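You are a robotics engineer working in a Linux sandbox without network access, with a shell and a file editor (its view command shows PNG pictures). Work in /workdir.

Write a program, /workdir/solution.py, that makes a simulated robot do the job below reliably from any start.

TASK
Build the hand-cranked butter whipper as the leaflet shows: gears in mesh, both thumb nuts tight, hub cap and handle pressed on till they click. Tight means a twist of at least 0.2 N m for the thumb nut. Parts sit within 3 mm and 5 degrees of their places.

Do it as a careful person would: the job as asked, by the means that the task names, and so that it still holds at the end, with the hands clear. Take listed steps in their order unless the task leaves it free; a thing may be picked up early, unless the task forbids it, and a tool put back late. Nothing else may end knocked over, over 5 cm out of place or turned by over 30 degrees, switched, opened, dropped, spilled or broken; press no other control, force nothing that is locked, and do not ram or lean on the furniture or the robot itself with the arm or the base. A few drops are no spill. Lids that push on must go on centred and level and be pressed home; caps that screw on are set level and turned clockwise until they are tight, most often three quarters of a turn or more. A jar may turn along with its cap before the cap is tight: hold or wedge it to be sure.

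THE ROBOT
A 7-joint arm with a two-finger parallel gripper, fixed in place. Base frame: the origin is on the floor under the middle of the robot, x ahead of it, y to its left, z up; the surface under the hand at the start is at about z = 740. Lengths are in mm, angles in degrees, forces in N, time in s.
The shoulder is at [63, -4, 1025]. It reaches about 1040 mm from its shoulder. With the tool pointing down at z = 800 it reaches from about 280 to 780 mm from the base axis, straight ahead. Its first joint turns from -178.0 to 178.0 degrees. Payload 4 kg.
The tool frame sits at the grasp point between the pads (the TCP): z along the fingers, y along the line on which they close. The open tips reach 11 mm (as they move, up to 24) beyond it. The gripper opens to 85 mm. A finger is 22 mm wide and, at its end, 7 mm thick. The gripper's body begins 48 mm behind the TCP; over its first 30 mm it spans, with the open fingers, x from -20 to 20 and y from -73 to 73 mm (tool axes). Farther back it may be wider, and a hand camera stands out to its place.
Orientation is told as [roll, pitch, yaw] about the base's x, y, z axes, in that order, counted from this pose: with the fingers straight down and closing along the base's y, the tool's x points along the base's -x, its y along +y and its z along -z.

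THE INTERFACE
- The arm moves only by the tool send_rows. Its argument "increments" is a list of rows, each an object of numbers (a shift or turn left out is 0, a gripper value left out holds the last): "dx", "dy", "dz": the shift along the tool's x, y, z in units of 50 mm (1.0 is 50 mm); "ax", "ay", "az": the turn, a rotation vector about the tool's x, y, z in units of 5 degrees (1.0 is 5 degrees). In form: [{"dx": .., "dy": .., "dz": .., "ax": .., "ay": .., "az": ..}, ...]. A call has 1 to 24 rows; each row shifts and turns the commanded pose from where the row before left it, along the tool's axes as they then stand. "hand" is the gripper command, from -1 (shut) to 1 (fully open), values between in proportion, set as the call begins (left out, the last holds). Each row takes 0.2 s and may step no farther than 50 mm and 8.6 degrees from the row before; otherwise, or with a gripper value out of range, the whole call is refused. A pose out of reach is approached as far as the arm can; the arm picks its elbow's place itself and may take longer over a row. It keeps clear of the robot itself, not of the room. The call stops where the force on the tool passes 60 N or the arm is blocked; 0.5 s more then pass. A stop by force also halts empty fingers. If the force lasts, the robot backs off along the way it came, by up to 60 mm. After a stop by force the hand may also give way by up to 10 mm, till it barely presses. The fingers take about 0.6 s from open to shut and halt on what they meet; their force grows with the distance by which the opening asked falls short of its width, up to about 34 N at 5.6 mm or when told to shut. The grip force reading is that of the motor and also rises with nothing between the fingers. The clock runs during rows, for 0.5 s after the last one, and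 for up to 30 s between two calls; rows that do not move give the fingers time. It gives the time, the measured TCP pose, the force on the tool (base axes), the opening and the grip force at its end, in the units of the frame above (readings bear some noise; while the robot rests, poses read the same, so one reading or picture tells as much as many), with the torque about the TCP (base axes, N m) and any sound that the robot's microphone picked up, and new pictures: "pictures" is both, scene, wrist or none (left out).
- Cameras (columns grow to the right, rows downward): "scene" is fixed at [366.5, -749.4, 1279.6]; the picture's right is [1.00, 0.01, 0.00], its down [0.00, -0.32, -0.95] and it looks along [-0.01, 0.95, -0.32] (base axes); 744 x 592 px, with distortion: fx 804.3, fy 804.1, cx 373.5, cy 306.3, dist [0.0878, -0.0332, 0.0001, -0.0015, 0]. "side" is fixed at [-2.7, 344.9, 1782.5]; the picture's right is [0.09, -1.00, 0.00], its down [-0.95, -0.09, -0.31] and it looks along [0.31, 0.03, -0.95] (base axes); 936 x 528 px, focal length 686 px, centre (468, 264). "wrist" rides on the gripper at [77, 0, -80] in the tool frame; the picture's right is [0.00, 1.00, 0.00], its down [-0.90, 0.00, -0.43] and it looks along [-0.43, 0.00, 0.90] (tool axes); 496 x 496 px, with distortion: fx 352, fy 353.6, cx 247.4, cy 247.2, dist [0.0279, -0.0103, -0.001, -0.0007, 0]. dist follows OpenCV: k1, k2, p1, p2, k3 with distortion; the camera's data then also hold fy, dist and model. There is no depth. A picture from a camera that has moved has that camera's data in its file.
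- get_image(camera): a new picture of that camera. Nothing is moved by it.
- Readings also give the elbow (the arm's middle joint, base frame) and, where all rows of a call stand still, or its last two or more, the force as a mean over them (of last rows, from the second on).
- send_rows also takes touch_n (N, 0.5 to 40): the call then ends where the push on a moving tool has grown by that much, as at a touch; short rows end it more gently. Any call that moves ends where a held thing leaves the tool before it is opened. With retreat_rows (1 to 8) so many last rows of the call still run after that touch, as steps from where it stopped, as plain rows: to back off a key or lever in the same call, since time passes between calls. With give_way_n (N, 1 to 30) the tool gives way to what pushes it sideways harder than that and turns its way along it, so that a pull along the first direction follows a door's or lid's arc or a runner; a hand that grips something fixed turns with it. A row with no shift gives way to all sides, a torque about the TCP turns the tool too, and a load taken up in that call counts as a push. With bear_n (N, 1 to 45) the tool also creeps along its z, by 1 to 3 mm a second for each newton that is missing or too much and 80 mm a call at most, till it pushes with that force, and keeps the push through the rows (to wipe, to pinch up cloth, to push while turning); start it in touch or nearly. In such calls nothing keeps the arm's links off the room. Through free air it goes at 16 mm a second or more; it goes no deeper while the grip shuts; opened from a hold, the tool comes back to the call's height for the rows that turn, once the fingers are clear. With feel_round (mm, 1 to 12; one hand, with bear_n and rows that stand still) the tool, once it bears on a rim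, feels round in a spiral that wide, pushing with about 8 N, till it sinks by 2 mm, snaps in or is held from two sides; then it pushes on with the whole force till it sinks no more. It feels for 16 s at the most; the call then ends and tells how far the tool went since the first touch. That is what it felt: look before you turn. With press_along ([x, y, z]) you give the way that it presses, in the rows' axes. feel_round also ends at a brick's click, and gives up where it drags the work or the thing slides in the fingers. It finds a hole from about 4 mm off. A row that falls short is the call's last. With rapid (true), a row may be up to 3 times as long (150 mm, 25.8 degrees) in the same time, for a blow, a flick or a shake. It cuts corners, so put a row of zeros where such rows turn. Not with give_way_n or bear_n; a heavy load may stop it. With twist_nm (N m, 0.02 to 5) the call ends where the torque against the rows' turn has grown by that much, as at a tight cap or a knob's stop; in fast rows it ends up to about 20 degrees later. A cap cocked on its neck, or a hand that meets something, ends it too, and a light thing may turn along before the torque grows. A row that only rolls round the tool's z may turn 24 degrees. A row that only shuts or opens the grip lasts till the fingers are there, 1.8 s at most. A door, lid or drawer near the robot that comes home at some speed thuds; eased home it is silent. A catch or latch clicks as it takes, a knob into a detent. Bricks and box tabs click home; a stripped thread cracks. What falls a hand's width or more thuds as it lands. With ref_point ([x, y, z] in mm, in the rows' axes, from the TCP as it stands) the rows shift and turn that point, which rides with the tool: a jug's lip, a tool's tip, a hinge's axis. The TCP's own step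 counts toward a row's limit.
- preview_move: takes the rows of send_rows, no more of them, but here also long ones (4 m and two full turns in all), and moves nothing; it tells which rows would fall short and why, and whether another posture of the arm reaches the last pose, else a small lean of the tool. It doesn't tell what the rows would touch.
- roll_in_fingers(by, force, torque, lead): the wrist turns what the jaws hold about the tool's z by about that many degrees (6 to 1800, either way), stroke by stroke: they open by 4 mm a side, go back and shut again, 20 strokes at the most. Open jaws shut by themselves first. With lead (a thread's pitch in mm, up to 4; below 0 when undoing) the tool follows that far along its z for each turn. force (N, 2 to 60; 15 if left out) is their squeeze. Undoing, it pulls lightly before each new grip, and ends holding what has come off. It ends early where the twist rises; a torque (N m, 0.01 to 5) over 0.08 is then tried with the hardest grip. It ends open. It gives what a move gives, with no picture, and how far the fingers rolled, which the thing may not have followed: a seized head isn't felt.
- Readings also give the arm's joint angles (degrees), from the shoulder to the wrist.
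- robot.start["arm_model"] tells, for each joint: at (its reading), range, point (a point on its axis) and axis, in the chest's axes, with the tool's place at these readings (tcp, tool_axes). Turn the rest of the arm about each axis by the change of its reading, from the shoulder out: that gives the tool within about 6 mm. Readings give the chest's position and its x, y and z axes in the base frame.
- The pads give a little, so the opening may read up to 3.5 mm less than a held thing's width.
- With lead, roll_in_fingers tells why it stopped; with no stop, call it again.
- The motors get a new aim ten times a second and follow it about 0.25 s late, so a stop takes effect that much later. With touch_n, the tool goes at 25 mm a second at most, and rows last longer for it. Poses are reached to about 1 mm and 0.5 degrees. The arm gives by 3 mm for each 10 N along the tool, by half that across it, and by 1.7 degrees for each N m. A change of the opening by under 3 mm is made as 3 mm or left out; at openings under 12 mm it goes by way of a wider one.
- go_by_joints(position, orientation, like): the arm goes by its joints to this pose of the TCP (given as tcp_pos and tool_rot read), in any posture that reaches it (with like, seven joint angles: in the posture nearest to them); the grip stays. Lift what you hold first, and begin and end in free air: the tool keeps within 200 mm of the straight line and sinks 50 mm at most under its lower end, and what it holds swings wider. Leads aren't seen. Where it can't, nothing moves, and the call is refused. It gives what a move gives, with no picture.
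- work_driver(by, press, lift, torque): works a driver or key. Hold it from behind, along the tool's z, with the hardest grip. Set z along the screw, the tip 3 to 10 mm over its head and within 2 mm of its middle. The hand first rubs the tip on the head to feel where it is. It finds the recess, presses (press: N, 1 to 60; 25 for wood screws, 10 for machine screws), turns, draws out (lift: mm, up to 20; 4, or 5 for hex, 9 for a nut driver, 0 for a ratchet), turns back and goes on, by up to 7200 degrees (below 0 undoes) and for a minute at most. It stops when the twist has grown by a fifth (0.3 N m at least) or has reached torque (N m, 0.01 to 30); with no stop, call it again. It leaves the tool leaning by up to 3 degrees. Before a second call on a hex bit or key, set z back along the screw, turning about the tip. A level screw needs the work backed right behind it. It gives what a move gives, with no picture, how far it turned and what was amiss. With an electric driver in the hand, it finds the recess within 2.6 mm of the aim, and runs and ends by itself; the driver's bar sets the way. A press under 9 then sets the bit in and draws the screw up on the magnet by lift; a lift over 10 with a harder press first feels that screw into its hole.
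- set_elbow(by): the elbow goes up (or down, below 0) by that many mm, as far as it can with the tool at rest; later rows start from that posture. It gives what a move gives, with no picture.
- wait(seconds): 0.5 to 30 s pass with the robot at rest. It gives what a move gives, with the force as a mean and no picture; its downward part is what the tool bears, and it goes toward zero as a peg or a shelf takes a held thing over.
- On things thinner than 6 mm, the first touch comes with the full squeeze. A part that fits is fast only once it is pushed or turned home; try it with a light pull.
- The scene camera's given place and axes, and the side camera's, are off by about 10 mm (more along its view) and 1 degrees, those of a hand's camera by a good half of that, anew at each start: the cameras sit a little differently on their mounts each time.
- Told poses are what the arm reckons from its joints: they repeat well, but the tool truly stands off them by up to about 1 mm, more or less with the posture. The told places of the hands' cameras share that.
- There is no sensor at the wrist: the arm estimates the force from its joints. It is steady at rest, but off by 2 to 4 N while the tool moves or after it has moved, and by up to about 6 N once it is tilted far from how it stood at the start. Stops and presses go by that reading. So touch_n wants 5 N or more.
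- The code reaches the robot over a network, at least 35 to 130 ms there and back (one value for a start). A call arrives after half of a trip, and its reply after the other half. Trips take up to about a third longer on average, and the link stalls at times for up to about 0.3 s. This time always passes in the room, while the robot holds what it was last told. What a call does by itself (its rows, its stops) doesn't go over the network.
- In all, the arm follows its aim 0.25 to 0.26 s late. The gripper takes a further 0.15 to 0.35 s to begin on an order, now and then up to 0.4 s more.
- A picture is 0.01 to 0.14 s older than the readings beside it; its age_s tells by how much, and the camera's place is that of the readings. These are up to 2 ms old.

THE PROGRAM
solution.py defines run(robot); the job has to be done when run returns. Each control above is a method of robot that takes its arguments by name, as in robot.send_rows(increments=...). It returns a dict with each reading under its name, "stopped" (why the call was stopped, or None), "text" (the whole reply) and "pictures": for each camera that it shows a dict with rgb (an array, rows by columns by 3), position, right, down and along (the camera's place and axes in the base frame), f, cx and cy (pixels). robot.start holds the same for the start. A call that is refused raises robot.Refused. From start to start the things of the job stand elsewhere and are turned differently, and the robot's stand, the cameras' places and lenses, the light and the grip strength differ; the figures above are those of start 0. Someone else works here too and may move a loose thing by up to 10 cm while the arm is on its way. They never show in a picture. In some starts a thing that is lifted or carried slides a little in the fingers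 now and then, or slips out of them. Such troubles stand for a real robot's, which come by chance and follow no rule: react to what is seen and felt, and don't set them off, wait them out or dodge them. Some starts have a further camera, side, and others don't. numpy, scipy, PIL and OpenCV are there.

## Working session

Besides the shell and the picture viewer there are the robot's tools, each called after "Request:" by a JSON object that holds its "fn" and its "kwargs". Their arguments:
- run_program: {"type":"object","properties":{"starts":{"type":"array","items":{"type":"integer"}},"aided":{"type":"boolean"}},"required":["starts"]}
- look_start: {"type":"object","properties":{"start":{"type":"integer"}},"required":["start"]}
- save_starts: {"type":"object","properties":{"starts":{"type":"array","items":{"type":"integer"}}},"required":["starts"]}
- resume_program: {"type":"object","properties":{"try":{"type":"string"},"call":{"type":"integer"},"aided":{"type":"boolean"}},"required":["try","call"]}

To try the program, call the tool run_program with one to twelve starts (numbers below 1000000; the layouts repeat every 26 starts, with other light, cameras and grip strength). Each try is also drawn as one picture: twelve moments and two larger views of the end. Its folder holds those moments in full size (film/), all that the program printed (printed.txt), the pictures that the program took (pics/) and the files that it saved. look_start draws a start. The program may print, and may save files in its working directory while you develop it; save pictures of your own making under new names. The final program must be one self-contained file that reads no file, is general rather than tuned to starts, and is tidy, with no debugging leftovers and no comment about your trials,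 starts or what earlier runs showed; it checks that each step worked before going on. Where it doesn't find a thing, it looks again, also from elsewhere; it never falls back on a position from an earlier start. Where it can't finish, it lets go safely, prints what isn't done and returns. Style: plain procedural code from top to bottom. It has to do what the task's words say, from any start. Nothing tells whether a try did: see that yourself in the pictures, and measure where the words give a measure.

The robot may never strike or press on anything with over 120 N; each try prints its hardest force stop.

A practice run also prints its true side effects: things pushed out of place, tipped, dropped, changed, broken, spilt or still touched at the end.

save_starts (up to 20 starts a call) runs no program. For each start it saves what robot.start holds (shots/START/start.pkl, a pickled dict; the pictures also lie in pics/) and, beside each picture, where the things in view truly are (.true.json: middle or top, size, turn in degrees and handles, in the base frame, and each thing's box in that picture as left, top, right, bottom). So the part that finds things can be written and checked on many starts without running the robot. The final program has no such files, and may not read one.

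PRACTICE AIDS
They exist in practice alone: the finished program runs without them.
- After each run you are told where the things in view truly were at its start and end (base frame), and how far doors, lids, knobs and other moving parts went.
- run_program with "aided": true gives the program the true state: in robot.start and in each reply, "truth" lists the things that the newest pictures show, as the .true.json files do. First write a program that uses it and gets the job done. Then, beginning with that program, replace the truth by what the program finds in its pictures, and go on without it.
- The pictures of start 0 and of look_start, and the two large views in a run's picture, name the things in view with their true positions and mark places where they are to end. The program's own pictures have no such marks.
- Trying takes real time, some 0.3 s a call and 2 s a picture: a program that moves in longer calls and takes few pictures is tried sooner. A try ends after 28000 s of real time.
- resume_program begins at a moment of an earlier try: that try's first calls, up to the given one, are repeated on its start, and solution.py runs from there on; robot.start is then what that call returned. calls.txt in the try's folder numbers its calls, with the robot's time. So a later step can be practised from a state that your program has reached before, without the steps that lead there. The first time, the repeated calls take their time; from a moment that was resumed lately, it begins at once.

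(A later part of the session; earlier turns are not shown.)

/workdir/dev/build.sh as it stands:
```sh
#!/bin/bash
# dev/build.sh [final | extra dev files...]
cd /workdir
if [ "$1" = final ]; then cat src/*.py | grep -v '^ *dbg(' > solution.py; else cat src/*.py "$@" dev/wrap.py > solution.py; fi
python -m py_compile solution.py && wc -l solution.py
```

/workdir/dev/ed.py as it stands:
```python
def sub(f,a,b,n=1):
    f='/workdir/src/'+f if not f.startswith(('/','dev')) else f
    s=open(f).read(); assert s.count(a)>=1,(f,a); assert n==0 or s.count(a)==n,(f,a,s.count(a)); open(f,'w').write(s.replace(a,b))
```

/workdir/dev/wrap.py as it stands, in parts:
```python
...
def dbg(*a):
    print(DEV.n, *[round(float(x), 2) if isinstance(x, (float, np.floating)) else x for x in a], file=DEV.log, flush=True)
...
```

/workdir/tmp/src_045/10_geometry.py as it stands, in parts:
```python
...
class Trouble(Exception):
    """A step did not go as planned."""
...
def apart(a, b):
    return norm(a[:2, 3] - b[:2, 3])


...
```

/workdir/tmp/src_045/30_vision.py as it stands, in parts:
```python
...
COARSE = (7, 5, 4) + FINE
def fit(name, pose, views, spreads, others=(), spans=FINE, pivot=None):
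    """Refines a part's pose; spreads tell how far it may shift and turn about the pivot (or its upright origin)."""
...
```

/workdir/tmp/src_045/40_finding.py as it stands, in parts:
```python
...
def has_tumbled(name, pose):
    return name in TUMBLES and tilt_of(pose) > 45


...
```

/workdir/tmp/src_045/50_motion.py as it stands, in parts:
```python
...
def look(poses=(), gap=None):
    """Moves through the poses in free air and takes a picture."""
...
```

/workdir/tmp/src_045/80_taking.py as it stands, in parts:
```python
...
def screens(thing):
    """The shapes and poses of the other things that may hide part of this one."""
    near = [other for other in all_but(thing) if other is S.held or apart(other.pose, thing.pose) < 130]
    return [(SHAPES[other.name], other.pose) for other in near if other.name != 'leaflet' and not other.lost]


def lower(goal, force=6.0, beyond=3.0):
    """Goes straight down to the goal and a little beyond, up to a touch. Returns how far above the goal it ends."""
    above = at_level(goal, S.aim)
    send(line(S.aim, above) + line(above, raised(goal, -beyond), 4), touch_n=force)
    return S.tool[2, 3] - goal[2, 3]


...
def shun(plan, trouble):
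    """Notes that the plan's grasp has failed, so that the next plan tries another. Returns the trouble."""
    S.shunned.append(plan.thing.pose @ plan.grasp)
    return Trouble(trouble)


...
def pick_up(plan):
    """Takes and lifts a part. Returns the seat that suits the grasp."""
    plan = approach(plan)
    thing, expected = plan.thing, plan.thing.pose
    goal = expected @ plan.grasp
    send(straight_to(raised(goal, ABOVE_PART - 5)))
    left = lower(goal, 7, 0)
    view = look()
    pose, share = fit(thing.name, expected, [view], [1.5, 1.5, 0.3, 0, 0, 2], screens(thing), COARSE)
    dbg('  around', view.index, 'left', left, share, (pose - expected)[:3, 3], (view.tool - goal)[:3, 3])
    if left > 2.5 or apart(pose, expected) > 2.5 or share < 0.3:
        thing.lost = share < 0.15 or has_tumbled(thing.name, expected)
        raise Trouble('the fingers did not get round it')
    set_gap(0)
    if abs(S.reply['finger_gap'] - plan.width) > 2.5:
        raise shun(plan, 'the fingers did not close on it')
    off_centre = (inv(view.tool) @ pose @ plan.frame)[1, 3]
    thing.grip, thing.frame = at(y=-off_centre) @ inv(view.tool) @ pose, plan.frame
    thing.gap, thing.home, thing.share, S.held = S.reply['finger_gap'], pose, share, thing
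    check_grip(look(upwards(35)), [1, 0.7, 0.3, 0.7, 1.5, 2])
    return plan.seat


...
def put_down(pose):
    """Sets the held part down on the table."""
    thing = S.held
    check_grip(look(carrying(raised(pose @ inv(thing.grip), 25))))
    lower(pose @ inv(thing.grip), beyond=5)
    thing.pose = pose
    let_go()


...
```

```bash
cd /workdir && cat > tmp/e1.py <<'E'
exec(open('dev/ed.py').read())
sub('80_taking.py','''    left = lower(goal, 7, 0)
    view = look()
    pose, share = fit(thing.name, expected, [view], [1.5, 1.5, 0.3, 0, 0, 2], screens(thing), COARSE)
    dbg('  around', view.index, 'left', left, share, (pose - expected)[:3, 3], (view.tool - goal)[:3, 3])
    if left > 2.5 or apart(pose, expected) > 2.5 or share < 0.3:
        thing.lost = share < 0.15 or has_tumbled(thing.name, expected)
        raise Trouble('the fingers did not get round it')
''','''    for force in (7, 12):  # a leaning hand may feel a light touch where there is none
        left = lower(goal, force, 0)
        view = look()
        pose, share = fit(thing.name, expected, [view], [1.5, 1.5, 0.3, 0, 0, 2], screens(thing), COARSE)
        dbg('  around', view.index, 'left', left, share, (pose - expected)[:3, 3], (view.tool - goal)[:3, 3])
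        if apart(pose, expected) > 2.5 or share < 0.3:
            thing.lost = share < 0.15 or has_tumbled(thing.name, expected)
            raise Trouble('it has moved from between the fingers')
        if left < 2.5:
            break
    else:
        thing.lost = has_tumbled(thing.name, expected)
        raise shun(plan, 'the fingers did not get round it')
''')
sub('80_taking.py','''    lower(pose @ inv(thing.grip), beyond=5)
    thing.pose = pose
''','''    if lower(pose @ inv(thing.grip), beyond=5) > 5:
        lower(pose @ inv(thing.grip), 11, 5)
    thing.pose = pose
''')
E
python tmp/e1.py; dev/build.sh; cat src/20_shapes.py src/30_vision.py
```

```text
1919 solution.py


# ---------------------------------------------------------------- shapes of the parts

def ring(radii, angles, x=0.0, y=0.0):
    return np.column_stack([x + radii * np.cos(np.radians(angles)), y + radii * np.sin(np.radians(angles))])


def circle(r, x=0.0, y=0.0):
    return ring(r, np.arange(0, 360, 5.0), x, y)


def hexagon(flats):
    return ring(flats / np.sqrt(3), np.arange(30, 390, 60.0))


def hull(*outlines):
    return cv2.convexHull(np.vstack(outlines).astype(np.float32))[:, 0].astype(float)


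def teeth(count, root, tip):
    radii = np.array([root, (root + tip) / 2, tip, tip, (root + tip) / 2, root])
    sides = np.array([-1.55, -1.3, -0.65, 0.65, 1.3, 1.55])
    return np.vstack([ring(radii, k * 360 / count + np.degrees(sides / radii)) for k in range(count)])


def lid_outline():
    ear = ring(13.0, np.arange(-90, 91, 10.0), 68)
    half = np.vstack([ear, ring(52.0, np.linspace(14.5, 165.5, 60))])
    return np.vstack([half, -half])


def along(points):
    """Points about 1 mm apart on a polyline, and its direction at each."""
    lengths = np.r_[0, np.cumsum(norm(np.diff(points, axis=0), axis=1))]
    count = max(1, round(lengths[-1]))
    where = (np.arange(count) + 0.5) * lengths[-1] / count
    spots = [np.column_stack([np.interp(where + d, lengths, c) for c in points.T]) for d in (0, -0.3, 0.3)]
    return spots[0], unit(spots[2] - spots[1])


def loop(outline, z, weight=1.0, side=1):
    """Edge rows (point, direction, way out of the solid, weight) of a level anticlockwise outline."""
    points, ways = along(np.column_stack([np.vstack([outline, outline[:1]]), np.full(len(outline) + 1, z)]))
    outs = side * np.cross(ways, [0, 0, 1]) + [0, 0, 1]
    return np.column_stack([points, ways, outs, np.full(len(points), weight)])


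def piece(edges=(), flanks=(), slabs=()):
    return SimpleNamespace(edges=list(edges), flanks=list(flanks), slabs=list(slabs))


def plate(outline, z0, z1, foot=0.4):
    return piece([loop(outline, z1)] + [loop(outline, z0, foot)] * (foot > 0), slabs=[(outline, z0, z1, 1)])


def hole(outline, z0, z1):
    return piece([loop(outline, z1, side=-1)], slabs=[(outline, z0, z1, 0)])


def socket(r, depth):
    """A round hole in the underside."""
    edges = loop(circle(r), 0, side=-1)
    edges[:, 8] = -1
    return piece([edges], slabs=[(circle(r), 0, depth, 0)])


def lathe(profile, rims, x=0.0, y=0.0):
    """A turned solid with the profile [(r, z), ...]; rims gives the weights of the profile's sharp corners."""
    points, ways = along(np.array(profile, float))
    points, ways = points[ways[:, 1] > 0.2], ways[ways[:, 1] > 0.2]
    flanks = [[x, y, z, 0, 0, 1, r, dr / dz] for (r, z), (dr, dz) in zip(points, ways)]
    edges = [loop(circle(profile[k][0], x, y), profile[k][1], weight) for k, weight in rims.items()]
    return piece(edges, [np.array(flanks)], [(circle(r, x, y), z - 0.5, z + 0.5, 1) for r, z in points])


def wire(corners, r):
    points, ways = along(corners)
    return piece(flanks=[np.column_stack([points, ways, np.full(len(points), r), np.zeros(len(points))])])


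def shape(*pieces):
    """Joins pieces into sharp edges, round flanks and a grid of solid millimetre cubes."""
    edges = np.vstack([e for p in pieces for e in p.edges])
    flanks = np.vstack([np.zeros((0, 8))] + [f for p in pieces for f in p.flanks])
    slabs = [s for p in pieces for s in p.slabs]
    corners = np.vstack([s[0] for s in slabs])
    low = np.floor(np.r_[corners.min(0), min(s[1] for s in slabs)]) - 2
    high = np.ceil(np.r_[corners.max(0), max(s[2] for s in slabs)]) + 2
    solid = np.zeros((high - low).astype(int), bool)
    for outline, z0, z1, filled in slabs:
        fine = np.zeros((solid.shape[0] * 5, solid.shape[1] * 5), np.uint8)
        cv2.fillPoly(fine, [np.int32(np.round((outline - low[:2])[:, ::-1] * 5 - 0.5))], 1)
        solid[fine[2::5, 2::5] > 0, int(z0 - low[2] + 0.5):int(z1 - low[2] + 0.5)] = filled
    skin = solid & ~(np.roll(solid, -1, 2) & np.roll(solid, 1, 2) & np.roll(solid, 1, 0) & np.roll(solid, -1, 0)
                     & np.roll(solid, 1, 1) & np.roll(solid, -1, 1))
    wires = flanks[flanks[:, 6] < 2, :3]
    return SimpleNamespace(edges=edges, flanks=flanks, solid=solid, low=low,
                           skin=np.vstack([np.argwhere(skin) + low + 0.5, wires]))


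def board(width, length, lean):
    """A sheet that stands on the x axis and leans back towards +y."""
    edges = loop(np.array([[-1, 0], [1, 0], [1, 2], [-1, 2]]) * [width / 2, length / 2], 0)
    skin = np.dstack(np.meshgrid(np.arange(-width / 2, width / 2, 3), np.arange(0, length, 3), 0.0)).reshape(-1, 3)
    slope = turn(x=90 - lean)
    edges[:, :9] = apply(slope, edges[:, :9].reshape(-1, 3)).reshape(-1, 9)
    return SimpleNamespace(edges=edges, flanks=np.zeros((0, 8)), solid=None, skin=apply(slope, skin))


POST_X = 68.0
RED_X = 23.25
BLUE_XY = (5.0, 35.6)
CRANK_LENGTH = 49.5


def post(x):
    return lathe([(7, 14), (7, 84.3), (3.9, 84.3), (3.9, 132.5), (2.9, 134)], {1: 1, 3: 0.3, 4: 0.7}, x)


def beater_loop(angle, r, top):
    corners = [[7, 0, 2.7], [r - 4, 0, 2.7], [r, 0, 6.7], [r, 0, top - 4], [r - 4, 0, top], [5, 0, top + 4.7]]
    return wire(apply(turn(z=angle), np.array(corners, float)), 1.1)


LID_PINS = (lathe([(7, 6), (7, 19), (3.9, 19), (3.9, 38), (2.3, 40)], {0: 0.3, 1: 0.5, 4: 0.5}, RED_X),
            lathe([(3.9, 6), (3.9, 29), (2.3, 31)], {0: 0.3, 2: 0.5}, *BLUE_XY))

SHAPES = {
    'base': shape(plate(hull(*[circle(23, x, y) for x in (-64.7, 64.7) for y in (-32.8, 32.8)]), 1, 13.3),
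                  plate(circle(51.2), 13, 18.7, 0), hole(circle(46.7), 14, 18.7), post(-POST_X), post(POST_X)),
    'bowl': shape(lathe([(46, 0), (46, 70)], {0: 0.3, 1: 1}), hole(circle(43.6), 3, 70),
                  lathe([(3.7, 3), (3.7, 21.5), (2.3, 23)], {2: 0.3})),
    'beater': shape(lathe([(7, 0), (7, 20), (5.1, 22), (5.1, 69.5)], {3: 0.3}), plate(hexagon(7.8), 69.5, 78, 0),
                    plate(hexagon(5.2), 78, 80, 0), *[beater_loop(a, 36, 40.2) for a in (60, 180, 300)],
                    *[beater_loop(a, 27, 29.3) for a in (0, 120, 240)]),
    'lid': shape(plate(lid_outline(), 0, 6), hole(circle(5.6), 0, 6), hole(circle(4.4, -POST_X), 0, 6),
                 hole(circle(4.4, POST_X), 0, 6), *LID_PINS),
    'pinion': shape(plate(teeth(12, 9.3, 13.7), 0, 10), hole(hexagon(8.4), 0, 10)),
    'blue gear': shape(plate(teeth(24, 21.1, 25.5), 0, 10), plate(teeth(12, 9.3, 13.7), 10, 23, 0),
                       hole(circle(4.1), 0, 23)),
    'red gear': shape(plate(teeth(28, 25.1, 29.5), 0, 10), lathe([(9, 10), (9, 35)], {1: 0.5}),
                      plate(hexagon(13), 35, 45, 0), lathe([(3.7, 45), (3.7, 53), (2.7, 54)], {2: 0.5})),
    'sleeve': shape(lathe([(8.5, 0), (8.5, 26)], {0: 0.7, 1: 1}), hole(circle(4.3), 0, 25.3)),
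    'bar': shape(plate(hull(circle(14, -POST_X), circle(14, POST_X)), 0, 6), hole(circle(9.5, RED_X), 0, 6),
                 hole(circle(4.3, -POST_X), 0, 6), hole(circle(4.3, POST_X), 0, 6)),
    'nut': shape(lathe([(8, 0), (8, 3), (13.4, 3), (13.4, 13)], {0: 0.7, 2: 0.7, 3: 1}), hole(circle(4.3), 0, 13),
                 socket(4.9, 1)),
    'crank': shape(plate(hull(circle(13), circle(9, CRANK_LENGTH)), 0, 10), hole(hexagon(13.3), 0, 10),
                   lathe([(3.9, 10), (3.9, 24.5), (2.7, 26)], {0: 0.3, 2: 0.5}, CRANK_LENGTH)),
    'cap': shape(lathe([(10, 0), (10, 10.7), (8.5, 12.3), (5, 13)], {0: 0.7, 1: 1}), socket(3.7, 8)),
    'handle': shape(lathe([(8.9, 0), (8.9, 7.7), (13, 16.3), (13, 29.3), (9, 33.5), (5.5, 35)],
                          {0: 1, 2: 0.3, 3: 0.3})),
    'leaflet': board(402, 308, 31),
    # From afar a gear's teeth blur into a circle.
    'pinion blur': shape(plate(circle(12), 0, 10), hole(circle(4.4), 0, 10)),
    'blue gear blur': shape(plate(circle(24), 0, 10), plate(circle(11.5), 10, 23, 0), hole(circle(4.1), 0, 23)),
    'red gear blur': shape(plate(circle(28), 0, 10), lathe([(9, 10), (9, 35)], {1: 0.5})),
    # A detail tells apart the turns at which a part's outline is the same.
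    'pinion detail': shape(hole(hexagon(8.4), 9, 10)),
    'red gear detail': shape(plate(hexagon(13), 35, 45, 0.7)),
    'lid detail': shape(*LID_PINS),
    'bar detail': shape(hole(circle(9.5, RED_X), 5, 6)),
    # A foot shows only where the part stands on its head.
    'nut foot': shape(socket(8, 1)),
    'cap foot': shape(socket(3.7, 1)),
}

# The bounds of each material's tone (brightness, redness, yellowness) against the table's.
STEEL = (-0.9, -0.08, -0.15), (0.7, 0.16, 0.33)
BRASS = (-1.3, -0.12, 0.17), (0.7, 0.55, 2.2)
BLACK = (-2.2, -0.12, -0.2), (-0.35, 0.17, 0.22)
CREAM = (-0.25, -0.05, 0.08), (0.8, 0.2, 0.55)
BLUE = (-1.4, -0.55, -1.1), (0.1, -0.03, -0.2)
RED = (-1.3, 0.5, 0.25), (0.2, 1.5, 1.2)
WOOD = (-0.9, 0.22, 0.3), (0.1, 0.52, 0.85)
PAPER = (-0.25, -0.05, 0.0), (0.7, 0.12, 0.2)

ON_REST = at(z=12)
ON_SIDE = at(z=13) @ turn(y=90) @ at(z=-17.5)  # the handle's stance

# The tilts and rolls at which a part that has fallen can come to rest.
TUMBLES = {
    'beater': [(113, 8), (113, -8)],
    'lid': [(152, 126), (161, 194), (142, 316)],
    'pinion': [(90, 0)],
    'blue gear': [(90, 0), (134, 0), (180, 0)],
    'red gear': [(121, 0)],
    'sleeve': [(90, 0)],
    'nut': [(90, 0), (180, 0)],
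    'cap': [(90, 0), (180, 0)],
}


def resting(name, turned):
    """The stance of a part that is so turned: its lowest point at z = 0, its middle over the origin."""
    skin = apply(turned, SHAPES[name].skin)
    return at(*-skin[:, :2].mean(0), 0.5 - skin[:, 2].min()) @ turned


def tumbled_stances(name):
    return [resting(name, turn(y=tilt) @ turn(z=roll)) for tilt, roll in TUMBLES.get(name, ())]


def kind(tones, least, period, stances=(at(),), turns=(0,), teeth=0):
    """How a thing looks.

    least: the share of its edges that must show from afar. period: the turn after which it looks the same (0 if
    round). stances: the ways in which it may lie. turns: those after which it looks much the same.
    """
    return SimpleNamespace(tones=np.array(tones), least=least, period=period, stances=stances, turns=turns, teeth=teeth)


KINDS = {
    'bowl': kind(STEEL, 0.31, 0),
    'beater': kind(STEEL, 0.36, 120, turns=(0, 60)),
    'lid': kind(CREAM, 0.5, 360, (at(), ON_REST)),
    'pinion': kind(BRASS, 0.38, 60, turns=np.arange(0, 30, 7.5), teeth=12),
    'blue gear': kind(BLUE, 0.33, 30, turns=np.arange(0, 30, 3.75), teeth=24),
    'red gear': kind(RED, 0.33, 180, turns=np.arange(0, 12, 3.2), teeth=28),
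    'sleeve': kind(BLACK, 0.57, 0),
    'bar': kind(STEEL, 0.58, 360, (at(), ON_REST)),
    'nut': kind(BRASS, 0.58, 0),
    'crank': kind(STEEL, 0.42, 360, (at(-22),)),
    'cap': kind(BLACK, 0.54, 0),
    'handle': kind(WOOD, 0.45, 0, (at(), ON_SIDE)),
    'leaflet': kind(PAPER, 0.33, 360, (at(z=2),)),
}


# ---------------------------------------------------------------- fitting shapes to pictures

def tool_of(reply):
    pose = np.eye(4)
    pose[:3, :3] = Rotation.from_euler('xyz', reply['tool_rot'], degrees=True).as_matrix()
    return at(*reply['tcp_pos']) @ pose @ DOWN


def view_of(reply, camera='wrist'):
    """A picture freed of distortion, with the told poses of the camera and the tool."""
    shot = reply['pictures'][camera]
    lens = np.array([[shot['f'], 0, shot['cx']], [0, shot.get('fy', shot['f']), shot['cy']], [0, 0, 1]])
    rgb = cv2.undistort(np.asarray(shot['rgb'], np.float32), lens, np.array(shot.get('dist', np.zeros(5)), float))
    told = at(*shot['position'])
    u, _, v = np.linalg.svd(np.column_stack([shot['right'], shot['down'], shot['along']]))
    told[:3, :3] = u @ v
    return SimpleNamespace(rgb=cv2.GaussianBlur(rgb, (0, 0), 0.6), lens=lens, told=told, tool=tool_of(reply),
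                           gap=reply['finger_gap'])


def camera_of(view):
    return view.told @ S.mount


def project(view, points):
    """Pixels of points given in the camera's frame."""
    return points[..., :2] / np.maximum(points[..., 2:], 1.0) * view.lens.diagonal()[:2] + view.lens[:2, 2]


def fingertip(gap):
    """How far the fingertips reach beyond the TCP."""
    return np.sqrt(57.49 ** 2 - (gap / 2 - 5.7) ** 2) - 33


def finger_boxes(gap):
    """Boxes (low and high corner, tool frame) round the finger on the +y side."""
    y, z = gap / 2, fingertip(gap)
    return np.array([[[-11, y, z - 38], [10, y + 7, z]], [[-8, y + 6, z - 45], [8, y + 13, z - 10]],
                     [[-14, y + 2, z - 60], [13, y + 22, z - 37]], [[-20, y + 2, -90], [20, y + 40, z - 54]],
                     [[-20, -1, -90], [20, 40, -48]]])


def behind_fingers(view, points, margin=1.0):
    """Which of the points (base frame) the fingers hide from the camera."""
    to_tool = inv(view.tool)
    eye = apply(to_tool, camera_of(view)[:3, 3])
    rays = apply(to_tool, points) - eye + 1e-6
    hidden = np.zeros(len(points), bool)
    for box in finger_boxes(view.gap) + [[-margin] * 3, [margin] * 3]:
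        for side in (1, -1):
            ends = (box[:, None] * [1, side, 1] - eye) / rays
            enter, leave = ends.min(0).max(1), ends.max(0).min(1)
            hidden |= (enter < leave) & (enter < 1)
    return hidden


def behind_solid(form, points, eye):
    """Which of the points the solid hides from the eye, all in the solid's frame."""
    ways = unit(eye - points) + 1e-6
    ends = (np.array([form.low, form.low + form.solid.shape])[:, None] - points) / ways
    enter, leave = np.maximum(ends.min(0).max(1), 0.5), ends.max(0).min(1)
    hidden = enter < leave
    if hidden.any():
        steps = enter[hidden, None] + np.arange(0, (leave - enter)[hidden].max(), 1.3)
        cells = points[hidden, None] + steps[..., None] * ways[hidden, None] - form.low
        cells = np.clip(cells.astype(int), 0, np.array(form.solid.shape) - 1)
        hidden[hidden] = form.solid[cells[..., 0], cells[..., 1], cells[..., 2]].any(1)
    return hidden


def contour(form, eye):
    """The shape's edge rows, with the outlines that its round flanks show to the eye."""
    centres, axes, radii, slopes = form.flanks[:, :3], form.flanks[:, 3:6], form.flanks[:, 6:7], form.flanks[:, 7:]
    height = ((eye - centres) * axes).sum(1, keepdims=True)
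    across = eye - centres - height * axes
    cos = (radii + slopes * height) / np.maximum(norm(across, axis=1, keepdims=True), 1e-6)
    rows = [form.edges]
    for side in (1, -1):
        outs = cos * unit(across) + side * np.sqrt(np.maximum(1 - cos ** 2, 0)) * np.cross(axes, unit(across))
        row = np.column_stack([centres + radii * outs, unit(axes + slopes * outs), outs, np.full(len(cos), 0.7)])
        rows.append(row[np.abs(cos[:, 0]) < 0.97])
    return np.vstack(rows)


def visible_edges(view, form, pose, others=()):
    """The edge rows of a shape that the view shows; others are (shape, pose) of things that may hide them."""
    camera = camera_of(view)
    eye = apply(inv(pose), camera[:3, 3])
    rows = contour(form, eye)
    rows = rows[::max(1, int(norm(eye) / 150), len(rows) // 700)]
    local = apply(inv(camera) @ pose, rows[:, :3])
    pixels = project(view, local)
    rows = rows[(local[:, 2] > 20) & (pixels > 8).all(1) & (pixels < np.array(view.rgb.shape[1::-1]) - 9).all(1)]
    if form.solid is None:
        return rows
    rows = rows[~behind_solid(form, rows[:, :3] + 0.9 * rows[:, 6:9], eye)]
    rows = rows[~behind_fingers(view, apply(pose, rows[:, :3]))]
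    for other, place in others:
        starts = apply(inv(place) @ pose, rows[:, :3] + 0.9 * rows[:, 6:9])
        rows = rows[~behind_solid(other, starts, apply(inv(place), camera[:3, 3]))]
    return rows


def nearest_edges(view, pixels, normals, span):
    """For each pixel, the distance along its normal to the likeliest edge, and that edge's strength (0 to 1)."""
    offsets = np.arange(-span - 1.5, span + 1.6, 0.5)
    line = pixels[:, None] + offsets[:, None] * normals[:, None]
    sideways = (normals[:, ::-1] * [1, -1])[:, None]
    colour = sum(cv2.remap(view.rgb, np.float32(line + k * sideways), None, cv2.INTER_LINEAR,
                           borderMode=cv2.BORDER_REPLICATE) for k in (-1, 0, 1)) / 3
    slope = norm(colour[:, 2:] - colour[:, :-2], axis=2)
    before, middle, after = slope[:, :-2], slope[:, 1:-1], slope[:, 2:]
    strength = np.tanh(np.maximum(middle - 2.5, 0) / (colour[:, 2:-2].mean(2) + 30) / 0.1)
    strength *= (middle >= before) & (middle > after)
    offsets = offsets[2:-2] + 0.25 * (after - before) / np.maximum(2 * middle - before - after, 1e-6)
    merit = strength * middle ** 0.25 * np.exp(-0.5 * (offsets / (0.8 * span)) ** 2)
    best = np.arange(len(pixels)), merit.argmax(1)
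    return np.clip(offsets[best], -span - 1, span + 1), strength[best]


def match_edges(view, rows, seen_as, span):
    """Compares edge rows, posed in the camera's frame by seen_as, with the picture."""
    pixels = project(view, apply(seen_as, rows[:, :3]))
    ways = project(view, apply(seen_as, rows[:, :3] + 0.5 * rows[:, 3:6])) - pixels
    normals = unit(ways)[:, ::-1] * [1, -1]
    lengths = norm(ways, axis=1)
    offsets, strength = nearest_edges(view, pixels, normals, span)
    return pixels, normals, offsets, strength, rows[:, 9] * np.minimum(lengths / np.median(lengths), 1)


def adjust(sights, seen_as, spreads, spans):
    """Finds the values for which edges lie best on their pictures, kept near zero by their spreads.

    sights(values) lists (view, edge rows); seen_as(values) lists their poses in the camera's frame. Returns the
    values and the share of the edges that the pictures bear out.
    """
    spreads = np.array(spreads, float)
    values, free, share = np.zeros(len(spreads)), np.flatnonzero(spreads), 0.0
    for step, span in enumerate(spans):
        if step % 3 == 0:
            edges = sights(values)
        moved = [seen_as(values + 0.01 * np.eye(len(values))[k]) for k in free]
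        slopes, gaps, weights, fulls = [], [], [], []
        for k, ((view, rows), pose) in enumerate(zip(edges, seen_as(values))):
            if len(rows) > 3:
                pixels, normals, offsets, strength, weight = match_edges(view, rows, pose, span)
                shifted = np.array([project(view, apply(m[k], rows[:, :3])) for m in moved]).reshape(-1, len(rows), 2)
                slopes.append(((shifted - pixels) * normals).sum(2).T / 0.01)
                gaps.append(offsets)
                weights.append(weight * strength)
                fulls.append(weight)
        if not gaps:
            return values, 0.0
        slopes, gaps, weights, fulls = [np.concatenate(a) for a in (slopes, gaps, weights, fulls)]
        change, scale, prior = np.zeros(len(free)), 0.25 + 0.25 * span, spreads[free] ** -2.0
        for _ in range(4):
            trust = weights / (1 + ((gaps - slopes @ change) / scale) ** 2) / (2.5 * scale) ** 2
            change = np.linalg.solve(slopes.T * trust @ slopes + np.diag(prior),
                                     slopes.T * trust @ gaps - prior * values[free])
        values[free] += change
        share = weights @ np.exp(-0.5 * ((gaps - slopes @ change) / 0.8) ** 2) / max(fulls.sum(), 15)
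    return values, share


FINE = (3, 2, 2, 1.5, 1.5)
COARSE = (7, 5, 4) + FINE


def fit(name, pose, views, spreads, others=(), spans=FINE, pivot=None):
    """Refines a part's pose; spreads tell how far it may shift and turn about the pivot (or its upright origin)."""
    pivot = at(*pose[:3, 3]) if pivot is None else pivot
    rest = inv(pivot) @ pose
    if name in KINDS and not KINDS[name].period and tilt_of(pose) < 45:
        spreads = [*spreads[:5], 0]
    form, eyes = SHAPES[name], [inv(camera_of(view)) @ pivot for view in views]
    values, share = adjust(lambda v: [(w, visible_edges(w, form, pivot @ nudge(v) @ rest, others)) for w in views],
                           lambda v: [eye @ nudge(v) @ rest for eye in eyes], spreads, spans)
    return pivot @ nudge(values) @ rest, share


def best_of(fits):
    return max(fits, key=lambda fitted: fitted[1])


def agreement(name, pose, views, others=()):
    """The share of a part's edges that the views bear out, with the part at that pose."""
    return fit(name, pose, views, [0.01, 0.01, 0, 0, 0, 0], others, (2,))[1]
```

```bash
cd /workdir && rm -rf tmp/src_046 && cp -r src tmp/src_046 && dev/build.sh
```

```text
1919 solution.py
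```

Request:
{"fn": "run_program", "kwargs": {"starts": [234,235,236,237,238,239,240,241]}}

```text
start 234: the program ran to its end; ended at 989 s after 407 calls; force stops 0; side effects: none; picture: runs/046_start234/film.png
truly, at the start (base frame, mm): whipper base middle [305.0, 546.0, 807.0], turned -129.0 degrees; whipper bowl middle [53.0, 608.0, 775.0], turned 44.0 degrees; geared lid middle [148.0, 766.0, 772.0], turned 36.0 degrees; bridge bar middle [603.0, 305.0, 755.0], turned 43.0 degrees; wire beater middle [233.0, 653.0, 780.0], turned 28.0 degrees; brass pinion middle [408.0, 498.0, 745.0], turned -136.0 degrees; blue double gear middle [287.0, 360.0, 751.0], turned 127.0 degrees; red crank gear middle [383.0, 277.0, 767.0], turned -106.0 degrees; crank arm middle [273.0, 722.0, 753.0], turned -48.0 degrees; black spacer sleeve middle [472.0, 201.0, 753.0], turned 69.0 degrees; black spacer sleeve middle [475.0, 267.0, 753.0], turned 85.0 degrees; thumb nut middle [424.0, 217.0, 746.0], turned 47.0 degrees; thumb nut middle [479.0, 398.0, 746.0], turned 141.0 degrees; black hub cap middle [517.0, 360.0, 746.0], turned 102.0 degrees; wooden crank handle middle [504.0, 481.0, 753.0], turned 101.0 degrees; copper onion dome middle [576.0, 117.0, 780.0], turned -45.0 degrees
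truly, at the end (base frame, mm): whipper base middle [304.0, 546.0, 807.0], turned -129.0 degrees; whipper bowl middle [304.0, 546.0, 789.0], turned 14.0 degrees; geared lid middle [305.0, 547.0, 844.0], turned -129.0 degrees; bridge bar middle [304.0, 546.0, 859.0], turned -130.0 degrees; wire beater middle [300.0, 549.0, 800.0], turned -30.0 degrees; brass pinion middle [304.0, 547.0, 835.0], turned -90.0 degrees; blue double gear middle [329.0, 520.0, 842.0], turned -169.0 degrees; red crank gear middle [289.0, 528.0, 870.0], turned -69.0 degrees; crank arm middle [273.0, 510.0, 891.0], turned -130.0 degrees; black spacer sleeve middle [261.0, 494.0, 843.0], turned 113.0 degrees; black spacer sleeve middle [348.0, 599.0, 843.0], turned 114.0 degrees; thumb nut middle [347.0, 599.0, 868.0], turned 53.0 degrees; thumb nut middle [261.0, 493.0, 868.0], turned 133.0 degrees; black hub cap middle [288.0, 528.0, 896.0], turned 117.0 degrees; wooden crank handle middle [256.0, 488.0, 903.0], turned -165.0 degrees; whipper leaflet middle [529.0, 703.0, 873.0], turned -45.0 degrees
calls 407 pics 97 real 2543 clock 989.2

start 235: the program ran to its end; ended at 950 s after 387 calls; force stops 0; side effects: none; picture: runs/046_start235/film.png
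truly, at the start (base frame, mm): whipper base middle [291.0, 526.0, 807.0], turned -137.0 degrees; whipper bowl middle [87.0, 518.0, 775.0], turned 116.0 degrees; geared lid middle [59.0, 755.0, 772.0], turned 48.0 degrees; bridge bar middle [534.0, 327.0, 755.0], turned 44.0 degrees; wire beater middle [166.0, 683.0, 780.0], turned 135.0 degrees; brass pinion middle [215.0, 323.0, 745.0], turned 16.0 degrees; blue double gear middle [457.0, 220.0, 751.0], turned 61.0 degrees; red crank gear middle [422.0, 442.0, 767.0], turned 141.0 degrees; crank arm middle [169.0, 424.0, 753.0], turned 179.0 degrees; black spacer sleeve middle [222.0, 591.0, 753.0], turned 133.0 degrees; black spacer sleeve middle [611.0, 319.0, 753.0], turned -111.0 degrees; thumb nut middle [340.0, 331.0, 746.0], turned 7.0 degrees; thumb nut middle [312.0, 198.0, 746.0], turned 153.0 degrees; black hub cap middle [462.0, 330.0, 746.0], turned 43.0 degrees; wooden crank handle middle [266.0, 289.0, 753.0], turned -77.0 degrees; copper onion dome middle [506.0, 117.0, 780.0], turned -45.0 degrees
truly, at the end (base frame, mm): whipper base middle [291.0, 525.0, 807.0], turned -136.0 degrees; whipper bowl middle [292.0, 525.0, 789.0], turned 105.0 degrees; geared lid middle [292.0, 525.0, 844.0], turned 44.0 degrees; bridge bar middle [292.0, 525.0, 859.0], turned 44.0 degrees; wire beater middle [292.0, 521.0, 800.0], turned 90.0 degrees; brass pinion middle [292.0, 526.0, 835.0], turned 30.0 degrees; blue double gear middle [271.0, 555.0, 842.0], turned 151.0 degrees; red crank gear middle [310.0, 542.0, 870.0], turned -137.0 degrees; crank arm middle [328.0, 559.0, 890.0], turned 44.0 degrees; black spacer sleeve middle [341.0, 573.0, 843.0], turned 179.0 degrees; black spacer sleeve middle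 [243.0, 478.0, 843.0], turned -50.0 degrees; thumb nut middle [242.0, 478.0, 868.0], turned 10.0 degrees; thumb nut middle [341.0, 572.0, 868.0], turned 133.0 degrees; black hub cap middle [310.0, 543.0, 896.0], turned 58.0 degrees; wooden crank handle middle [348.0, 578.0, 903.0], turned -17.0 degrees; whipper leaflet middle [435.0, 728.0, 873.0], turned -44.0 degrees
bowl: it is no longer where it was
nut: it slipped out of the fingers
calls 387 pics 107 real 2676 clock 950.1

start 236: the program ran to its end; ended at 833 s after 327 calls; force stops 0; side effects: none; picture: runs/046_start236/film.png
truly, at the start (base frame, mm): whipper base middle [408.0, 432.0, 807.0], turned -42.0 degrees; whipper bowl middle [245.0, 530.0, 775.0], turned -120.0 degrees; geared lid middle [207.0, 682.0, 772.0], turned 38.0 degrees; bridge bar middle [735.0, 300.0, 755.0], turned 62.0 degrees; wire beater middle [339.0, 628.0, 780.0], turned -92.0 degrees; brass pinion middle [629.0, 169.0, 745.0], turned -83.0 degrees; blue double gear middle [447.0, 570.0, 751.0], turned 86.0 degrees; red crank gear middle [496.0, 236.0, 767.0], turned 144.0 degrees; crank arm middle [263.0, 368.0, 753.0], turned -5.0 degrees; black spacer sleeve middle [694.0, 132.0, 753.0], turned 30.0 degrees; black spacer sleeve middle [474.0, 503.0, 753.0], turned 36.0 degrees; thumb nut middle [538.0, 122.0, 746.0], turned -140.0 degrees; thumb nut middle [584.0, 313.0, 746.0], turned -173.0 degrees; black hub cap middle [593.0, 212.0, 746.0], turned 160.0 degrees; wooden crank handle middle [374.0, 292.0, 753.0], turned 156.0 degrees; lid rest middle [207.0, 682.0, 746.0], turned -52.0 degrees
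truly, at the end (base frame, mm): whipper base middle [407.0, 432.0, 807.0], turned -42.0 degrees; whipper bowl middle [408.0, 433.0, 789.0], turned -106.0 degrees; geared lid middle [407.0, 433.0, 844.0], turned -42.0 degrees; bridge bar middle [408.0, 432.0, 859.0], turned -42.0 degrees; wire beater middle [406.0, 438.0, 800.0], turned -75.0 degrees; brass pinion middle [408.0, 433.0, 835.0], turned -136.0 degrees; blue double gear middle [435.0, 455.0, 842.0], turned 60.0 degrees; red crank gear middle [425.0, 417.0, 870.0], turned -159.0 degrees; crank arm middle [444.0, 401.0, 890.0], turned -39.0 degrees; black spacer sleeve middle [357.0, 478.0, 843.0], turned 105.0 degrees; black spacer sleeve middle [458.0, 386.0, 843.0], turned 95.0 degrees; thumb nut middle [357.0, 478.0, 868.0], turned -123.0 degrees; thumb nut middle [458.0, 386.0, 868.0], turned 146.0 degrees; black hub cap middle [426.0, 416.0, 896.0], turned -171.0 degrees; wooden crank handle middle [466.0, 383.0, 903.0], turned -104.0 degrees; whipper leaflet middle [602.0, 638.0, 873.0], turned -45.0 degrees
calls 327 pics 95 real 2174 clock 832.5

start 237: the program ran to its end; ended at 828 s after 329 calls; force stops 0; side effects: none; picture: runs/046_start237/film.png
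truly, at the start (base frame, mm): whipper base middle [355.0, 511.0, 807.0], turned -16.0 degrees; whipper bowl middle [40.0, 557.0, 775.0], turned 144.0 degrees; geared lid middle [115.0, 728.0, 772.0], turned 46.0 degrees; bridge bar middle [559.0, 290.0, 755.0], turned 45.0 degrees; wire beater middle [229.0, 651.0, 780.0], turned 106.0 degrees; brass pinion middle [327.0, 320.0, 745.0], turned 134.0 degrees; blue double gear middle [163.0, 364.0, 751.0], turned -69.0 degrees; red crank gear middle [277.0, 377.0, 767.0], turned -124.0 degrees; crank arm middle [209.0, 444.0, 753.0], turned -4.0 degrees; black spacer sleeve middle [394.0, 318.0, 753.0], turned -99.0 degrees; black spacer sleeve middle [357.0, 267.0, 753.0], turned -52.0 degrees; thumb nut middle [496.0, 365.0, 746.0], turned 26.0 degrees; thumb nut middle [460.0, 224.0, 746.0], turned -82.0 degrees; black hub cap middle [448.0, 400.0, 746.0], turned 1.0 degrees; wooden crank handle middle [562.0, 198.0, 753.0], turned 78.0 degrees; bar rest middle [559.0, 290.0, 746.0], turned -45.0 degrees
truly, at the end (base frame, mm): whipper base middle [355.0, 511.0, 807.0], turned -16.0 degrees; whipper bowl middle [356.0, 512.0, 789.0], turned 98.0 degrees; geared lid middle [355.0, 512.0, 844.0], turned -16.0 degrees; bridge bar middle [355.0, 512.0, 859.0], turned -16.0 degrees; wire beater middle [353.0, 508.0, 800.0], turned 60.0 degrees; brass pinion middle [355.0, 512.0, 835.0], turned 122.0 degrees; blue double gear middle [370.0, 545.0, 842.0], turned -75.0 degrees; red crank gear middle [378.0, 505.0, 870.0], turned -137.0 degrees; crank arm middle [402.0, 498.0, 890.0], turned -16.0 degrees; black spacer sleeve middle [420.0, 493.0, 843.0], turned -145.0 degrees; black spacer sleeve middle [290.0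, 531.0, 843.0], turned -7.0 degrees; thumb nut middle [420.0, 493.0, 868.0], turned -14.0 degrees; thumb nut middle [289.0, 530.0, 868.0], turned -78.0 degrees; black hub cap middle [380.0, 505.0, 896.0], turned 15.0 degrees; wooden crank handle middle [429.0, 490.0, 903.0], turned -79.0 degrees; whipper leaflet middle [496.0, 684.0, 873.0], turned -46.0 degrees
calls 329 pics 96 real 2326 clock 827.6

start 238: the program ran to its end; ended at 1039 s after 420 calls; force stops 0; side effects: none; picture: runs/046_start238/film.png
truly, at the start (base frame, mm): whipper base middle [336.0, 609.0, 807.0], turned 118.0 degrees; whipper bowl middle [131.0, 633.0, 775.0], turned -45.0 degrees; geared lid middle [40.0, 749.0, 760.0], turned 16.0 degrees; bridge bar middle [594.0, 396.0, 755.0], turned 45.0 degrees; wire beater middle [284.0, 804.0, 780.0], turned -60.0 degrees; brass pinion middle [354.0, 297.0, 745.0], turned 39.0 degrees; blue double gear middle [308.0, 456.0, 751.0], turned -132.0 degrees; red crank gear middle [586.0, 517.0, 767.0], turned 29.0 degrees; crank arm middle [190.0, 706.0, 753.0], turned 5.0 degrees; black spacer sleeve middle [178.0, 563.0, 753.0], turned 32.0 degrees; black spacer sleeve middle [523.0, 609.0, 753.0], turned 4.0 degrees; thumb nut middle [482.0, 501.0, 746.0], turned 33.0 degrees; thumb nut middle [482.0, 152.0, 746.0], turned -70.0 degrees; black hub cap middle [404.0, 340.0, 746.0], turned -156.0 degrees; wooden crank handle middle [524.0, 461.0, 753.0], turned -153.0 degrees; bar rest middle [594.0, 396.0, 746.0], turned -45.0 degrees
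truly, at the end (base frame, mm): whipper base middle [335.0, 609.0, 807.0], turned 118.0 degrees; whipper bowl middle [334.0, 609.0, 789.0], turned -42.0 degrees; geared lid middle [335.0, 609.0, 844.0], turned -62.0 degrees; bridge bar middle [334.0, 609.0, 859.0], turned -62.0 degrees; wire beater middle [334.0, 614.0, 800.0], turned -90.0 degrees; brass pinion middle [334.0, 609.0, 835.0], turned 150.0 degrees; blue double gear middle [368.0, 621.0, 842.0], turned -145.0 degrees; red crank gear middle [346.0, 588.0, 870.0], turned 58.0 degrees; crank arm middle [357.0, 567.0, 891.0], turned -62.0 degrees; black spacer sleeve middle [303.0, 668.0, 843.0], turned 32.0 degrees; black spacer sleeve middle [367.0, 549.0, 843.0], turned 65.0 degrees; thumb nut middle [303.0, 668.0, 868.0], turned 38.0 degrees; thumb nut middle [367.0, 549.0, 868.0], turned -1.0 degrees; black hub cap middle [346.0, 588.0, 897.0], turned -124.0 degrees; wooden crank handle middle [369.0, 542.0, 903.0], turned -62.0 degrees; whipper leaflet middle [532.0, 779.0, 873.0], turned -45.0 degrees
calls 420 pics 94 real 2840 clock 1039.0

start 239: the program ran to its end; ended at 839 s after 343 calls; force stops 0; side effects: none; picture: runs/046_start239/film.png
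truly, at the start (base frame, mm): whipper base middle [368.0, 584.0, 807.0], turned -48.0 degrees; whipper bowl middle [121.0, 626.0, 775.0], turned -47.0 degrees; geared lid middle [140.0, 837.0, 772.0], turned 39.0 degrees; bridge bar middle [579.0, 331.0, 755.0], turned 62.0 degrees; wire beater middle [210.0, 577.0, 780.0], turned 137.0 degrees; brass pinion middle [471.0, 413.0, 745.0], turned 158.0 degrees; blue double gear middle [148.0, 472.0, 751.0], turned -6.0 degrees; red crank gear middle [330.0, 459.0, 767.0], turned -43.0 degrees; crank arm middle [228.0, 748.0, 753.0], turned 86.0 degrees; black spacer sleeve middle [193.0, 379.0, 753.0], turned -52.0 degrees; black spacer sleeve middle [425.0, 386.0, 753.0], turned -23.0 degrees; thumb nut middle [249.0, 413.0, 746.0], turned -125.0 degrees; thumb nut middle [477.0, 329.0, 746.0], turned 108.0 degrees; black hub cap middle [258.0, 339.0, 746.0], turned 142.0 degrees; wooden crank handle middle [405.0, 273.0, 753.0], turned 27.0 degrees; copper onion dome middle [541.0, 152.0, 780.0], turned -45.0 degrees
truly, at the end (base frame, mm): whipper base middle [368.0, 584.0, 807.0], turned -47.0 degrees; whipper bowl middle [368.0, 584.0, 789.0], turned -32.0 degrees; geared lid middle [368.0, 584.0, 844.0], turned -47.0 degrees; bridge bar middle [368.0, 583.0, 859.0], turned -47.0 degrees; wire beater middle [368.0, 580.0, 800.0], turned 90.0 degrees; brass pinion middle [368.0, 584.0, 835.0], turned 90.0 degrees; blue double gear middle [398.0, 604.0, 842.0], turned -18.0 degrees; red crank gear middle [384.0, 567.0, 870.0], turned -107.0 degrees; crank arm middle [400.0, 549.0, 891.0], turned -46.0 degrees; black spacer sleeve middle [414.0, 534.0, 843.0], turned -7.0 degrees; black spacer sleeve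 middle [322.0, 634.0, 843.0], turned -8.0 degrees; thumb nut middle [414.0, 534.0, 868.0], turned -147.0 degrees; thumb nut middle [322.0, 634.0, 868.0], turned 89.0 degrees; black hub cap middle [384.0, 567.0, 897.0], turned 157.0 degrees; wooden crank handle middle [419.0, 529.0, 903.0], turned -102.0 degrees; whipper leaflet middle [552.0, 699.0, 873.0], turned -45.0 degrees
beater: it is no longer where it was
calls 343 pics 99 real 2181 clock 839.1

start 240: the program ran to its end; ended at 1007 s after 443 calls; force stops 0; side effects: none; picture: runs/046_start240/film.png
truly, at the start (base frame, mm): whipper base middle [318.0, 522.0, 807.0], turned -47.0 degrees; whipper bowl middle [42.0, 609.0, 775.0], turned -38.0 degrees; geared lid middle [195.0, 733.0, 772.0], turned 7.0 degrees; bridge bar middle [655.0, 368.0, 755.0], turned 57.0 degrees; wire beater middle [353.0, 669.0, 780.0], turned -119.0 degrees; brass pinion middle [542.0, 247.0, 745.0], turned -44.0 degrees; blue double gear middle [441.0, 397.0, 751.0], turned -41.0 degrees; red crank gear middle [484.0, 523.0, 767.0], turned 15.0 degrees; crank arm middle [418.0, 164.0, 753.0], turned 174.0 degrees; black spacer sleeve middle [139.0, 504.0, 753.0], turned -96.0 degrees; black spacer sleeve middle [532.0, 466.0, 753.0], turned -122.0 degrees; thumb nut middle [394.0, 354.0, 746.0], turned 52.0 degrees; thumb nut middle [488.0, 276.0, 746.0], turned 19.0 degrees; black hub cap middle [586.0, 263.0, 746.0], turned -24.0 degrees; wooden crank handle middle [537.0, 366.0, 753.0], turned 20.0 degrees; copper onion dome middle [576.0, 117.0, 780.0], turned -45.0 degrees
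truly, at the end (base frame, mm): whipper base middle [318.0, 522.0, 807.0], turned -47.0 degrees; whipper bowl middle [318.0, 522.0, 789.0], turned -51.0 degrees; geared lid middle [318.0, 522.0, 844.0], turned -47.0 degrees; bridge bar middle [318.0, 521.0, 859.0], turned -48.0 degrees; wire beater middle [321.0, 524.0, 800.0], turned -150.0 degrees; brass pinion middle [318.0, 522.0, 835.0], turned -90.0 degrees; blue double gear middle [347.0, 543.0, 842.0], turned -33.0 degrees; red crank gear middle [334.0, 504.0, 870.0], turned 70.0 degrees; crank arm middle [350.0, 486.0, 890.0], turned -49.0 degrees; black spacer sleeve middle [272.0, 572.0, 843.0], turned -77.0 degrees; black spacer sleeve middle [364.0, 471.0, 843.0], turned -18.0 degrees; thumb nut middle [271.0, 571.0, 868.0], turned 58.0 degrees; thumb nut middle [364.0, 472.0, 868.0], turned 39.0 degrees; black hub cap middle [335.0, 504.0, 896.0], turned 6.0 degrees; wooden crank handle middle [368.0, 465.0, 903.0], turned -74.0 degrees; whipper leaflet middle [532.0, 708.0, 873.0], turned -45.0 degrees
calls 443 pics 97 real 2816 clock 1006.8

start 241: the program ran to its end; ended at 1006 s after 433 calls; force stops 0; side effects: none; picture: runs/046_start241/film.png
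truly, at the start (base frame, mm): whipper base middle [277.0, 501.0, 807.0], turned -97.0 degrees; whipper bowl middle [118.0, 594.0, 775.0], turned 121.0 degrees; geared lid middle [46.0, 752.0, 772.0], turned 45.0 degrees; bridge bar middle [586.0, 383.0, 755.0], turned 47.0 degrees; wire beater middle [217.0, 717.0, 780.0], turned 178.0 degrees; brass pinion middle [311.0, 660.0, 745.0], turned 122.0 degrees; blue double gear middle [410.0, 406.0, 751.0], turned -111.0 degrees; red crank gear middle [332.0, 336.0, 767.0], turned -100.0 degrees; crank arm middle [10.0, 521.0, 753.0], turned -76.0 degrees; black spacer sleeve middle [353.0, 244.0, 753.0], turned -43.0 degrees; black spacer sleeve middle [353.0, 636.0, 753.0], turned 117.0 degrees; thumb nut middle [671.0, 355.0, 746.0], turned 86.0 degrees; thumb nut middle [448.0, 182.0, 746.0], turned -30.0 degrees; black hub cap middle [444.0, 287.0, 746.0], turned 13.0 degrees; wooden crank handle middle [472.0, 478.0, 753.0], turned 19.0 degrees; copper onion dome middle [506.0, 117.0, 780.0], turned -45.0 degrees
truly, at the end (base frame, mm): whipper base middle [278.0, 501.0, 807.0], turned -98.0 degrees; whipper bowl middle [278.0, 502.0, 789.0], turned 104.0 degrees; geared lid middle [278.0, 501.0, 844.0], turned 82.0 degrees; bridge bar middle [278.0, 501.0, 859.0], turned 82.0 degrees; wire beater middle [283.0, 501.0, 800.0], turned 165.0 degrees; brass pinion middle [279.0, 502.0, 835.0], turned 104.0 degrees; blue double gear middle [244.0, 512.0, 842.0], turned -156.0 degrees; red crank gear middle [281.0, 525.0, 870.0], turned -158.0 degrees; crank arm middle [285.0, 549.0, 890.0], turned 82.0 degrees; black spacer sleeve middle [269.0, 433.0, 843.0], turned 0.0 degrees; black spacer sleeve middle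 [287.0, 568.0, 843.0], turned 117.0 degrees; thumb nut middle [286.0, 569.0, 868.0], turned 117.0 degrees; thumb nut middle [269.0, 434.0, 868.0], turned -70.0 degrees; black hub cap middle [282.0, 526.0, 897.0], turned 59.0 degrees; wooden crank handle middle [289.0, 576.0, 903.0], turned 168.0 degrees; whipper leaflet middle [459.0, 723.0, 873.0], turned -45.0 degrees
nut: it is no longer where it was
calls 433 pics 100 real 2945 clock 1005.5
```

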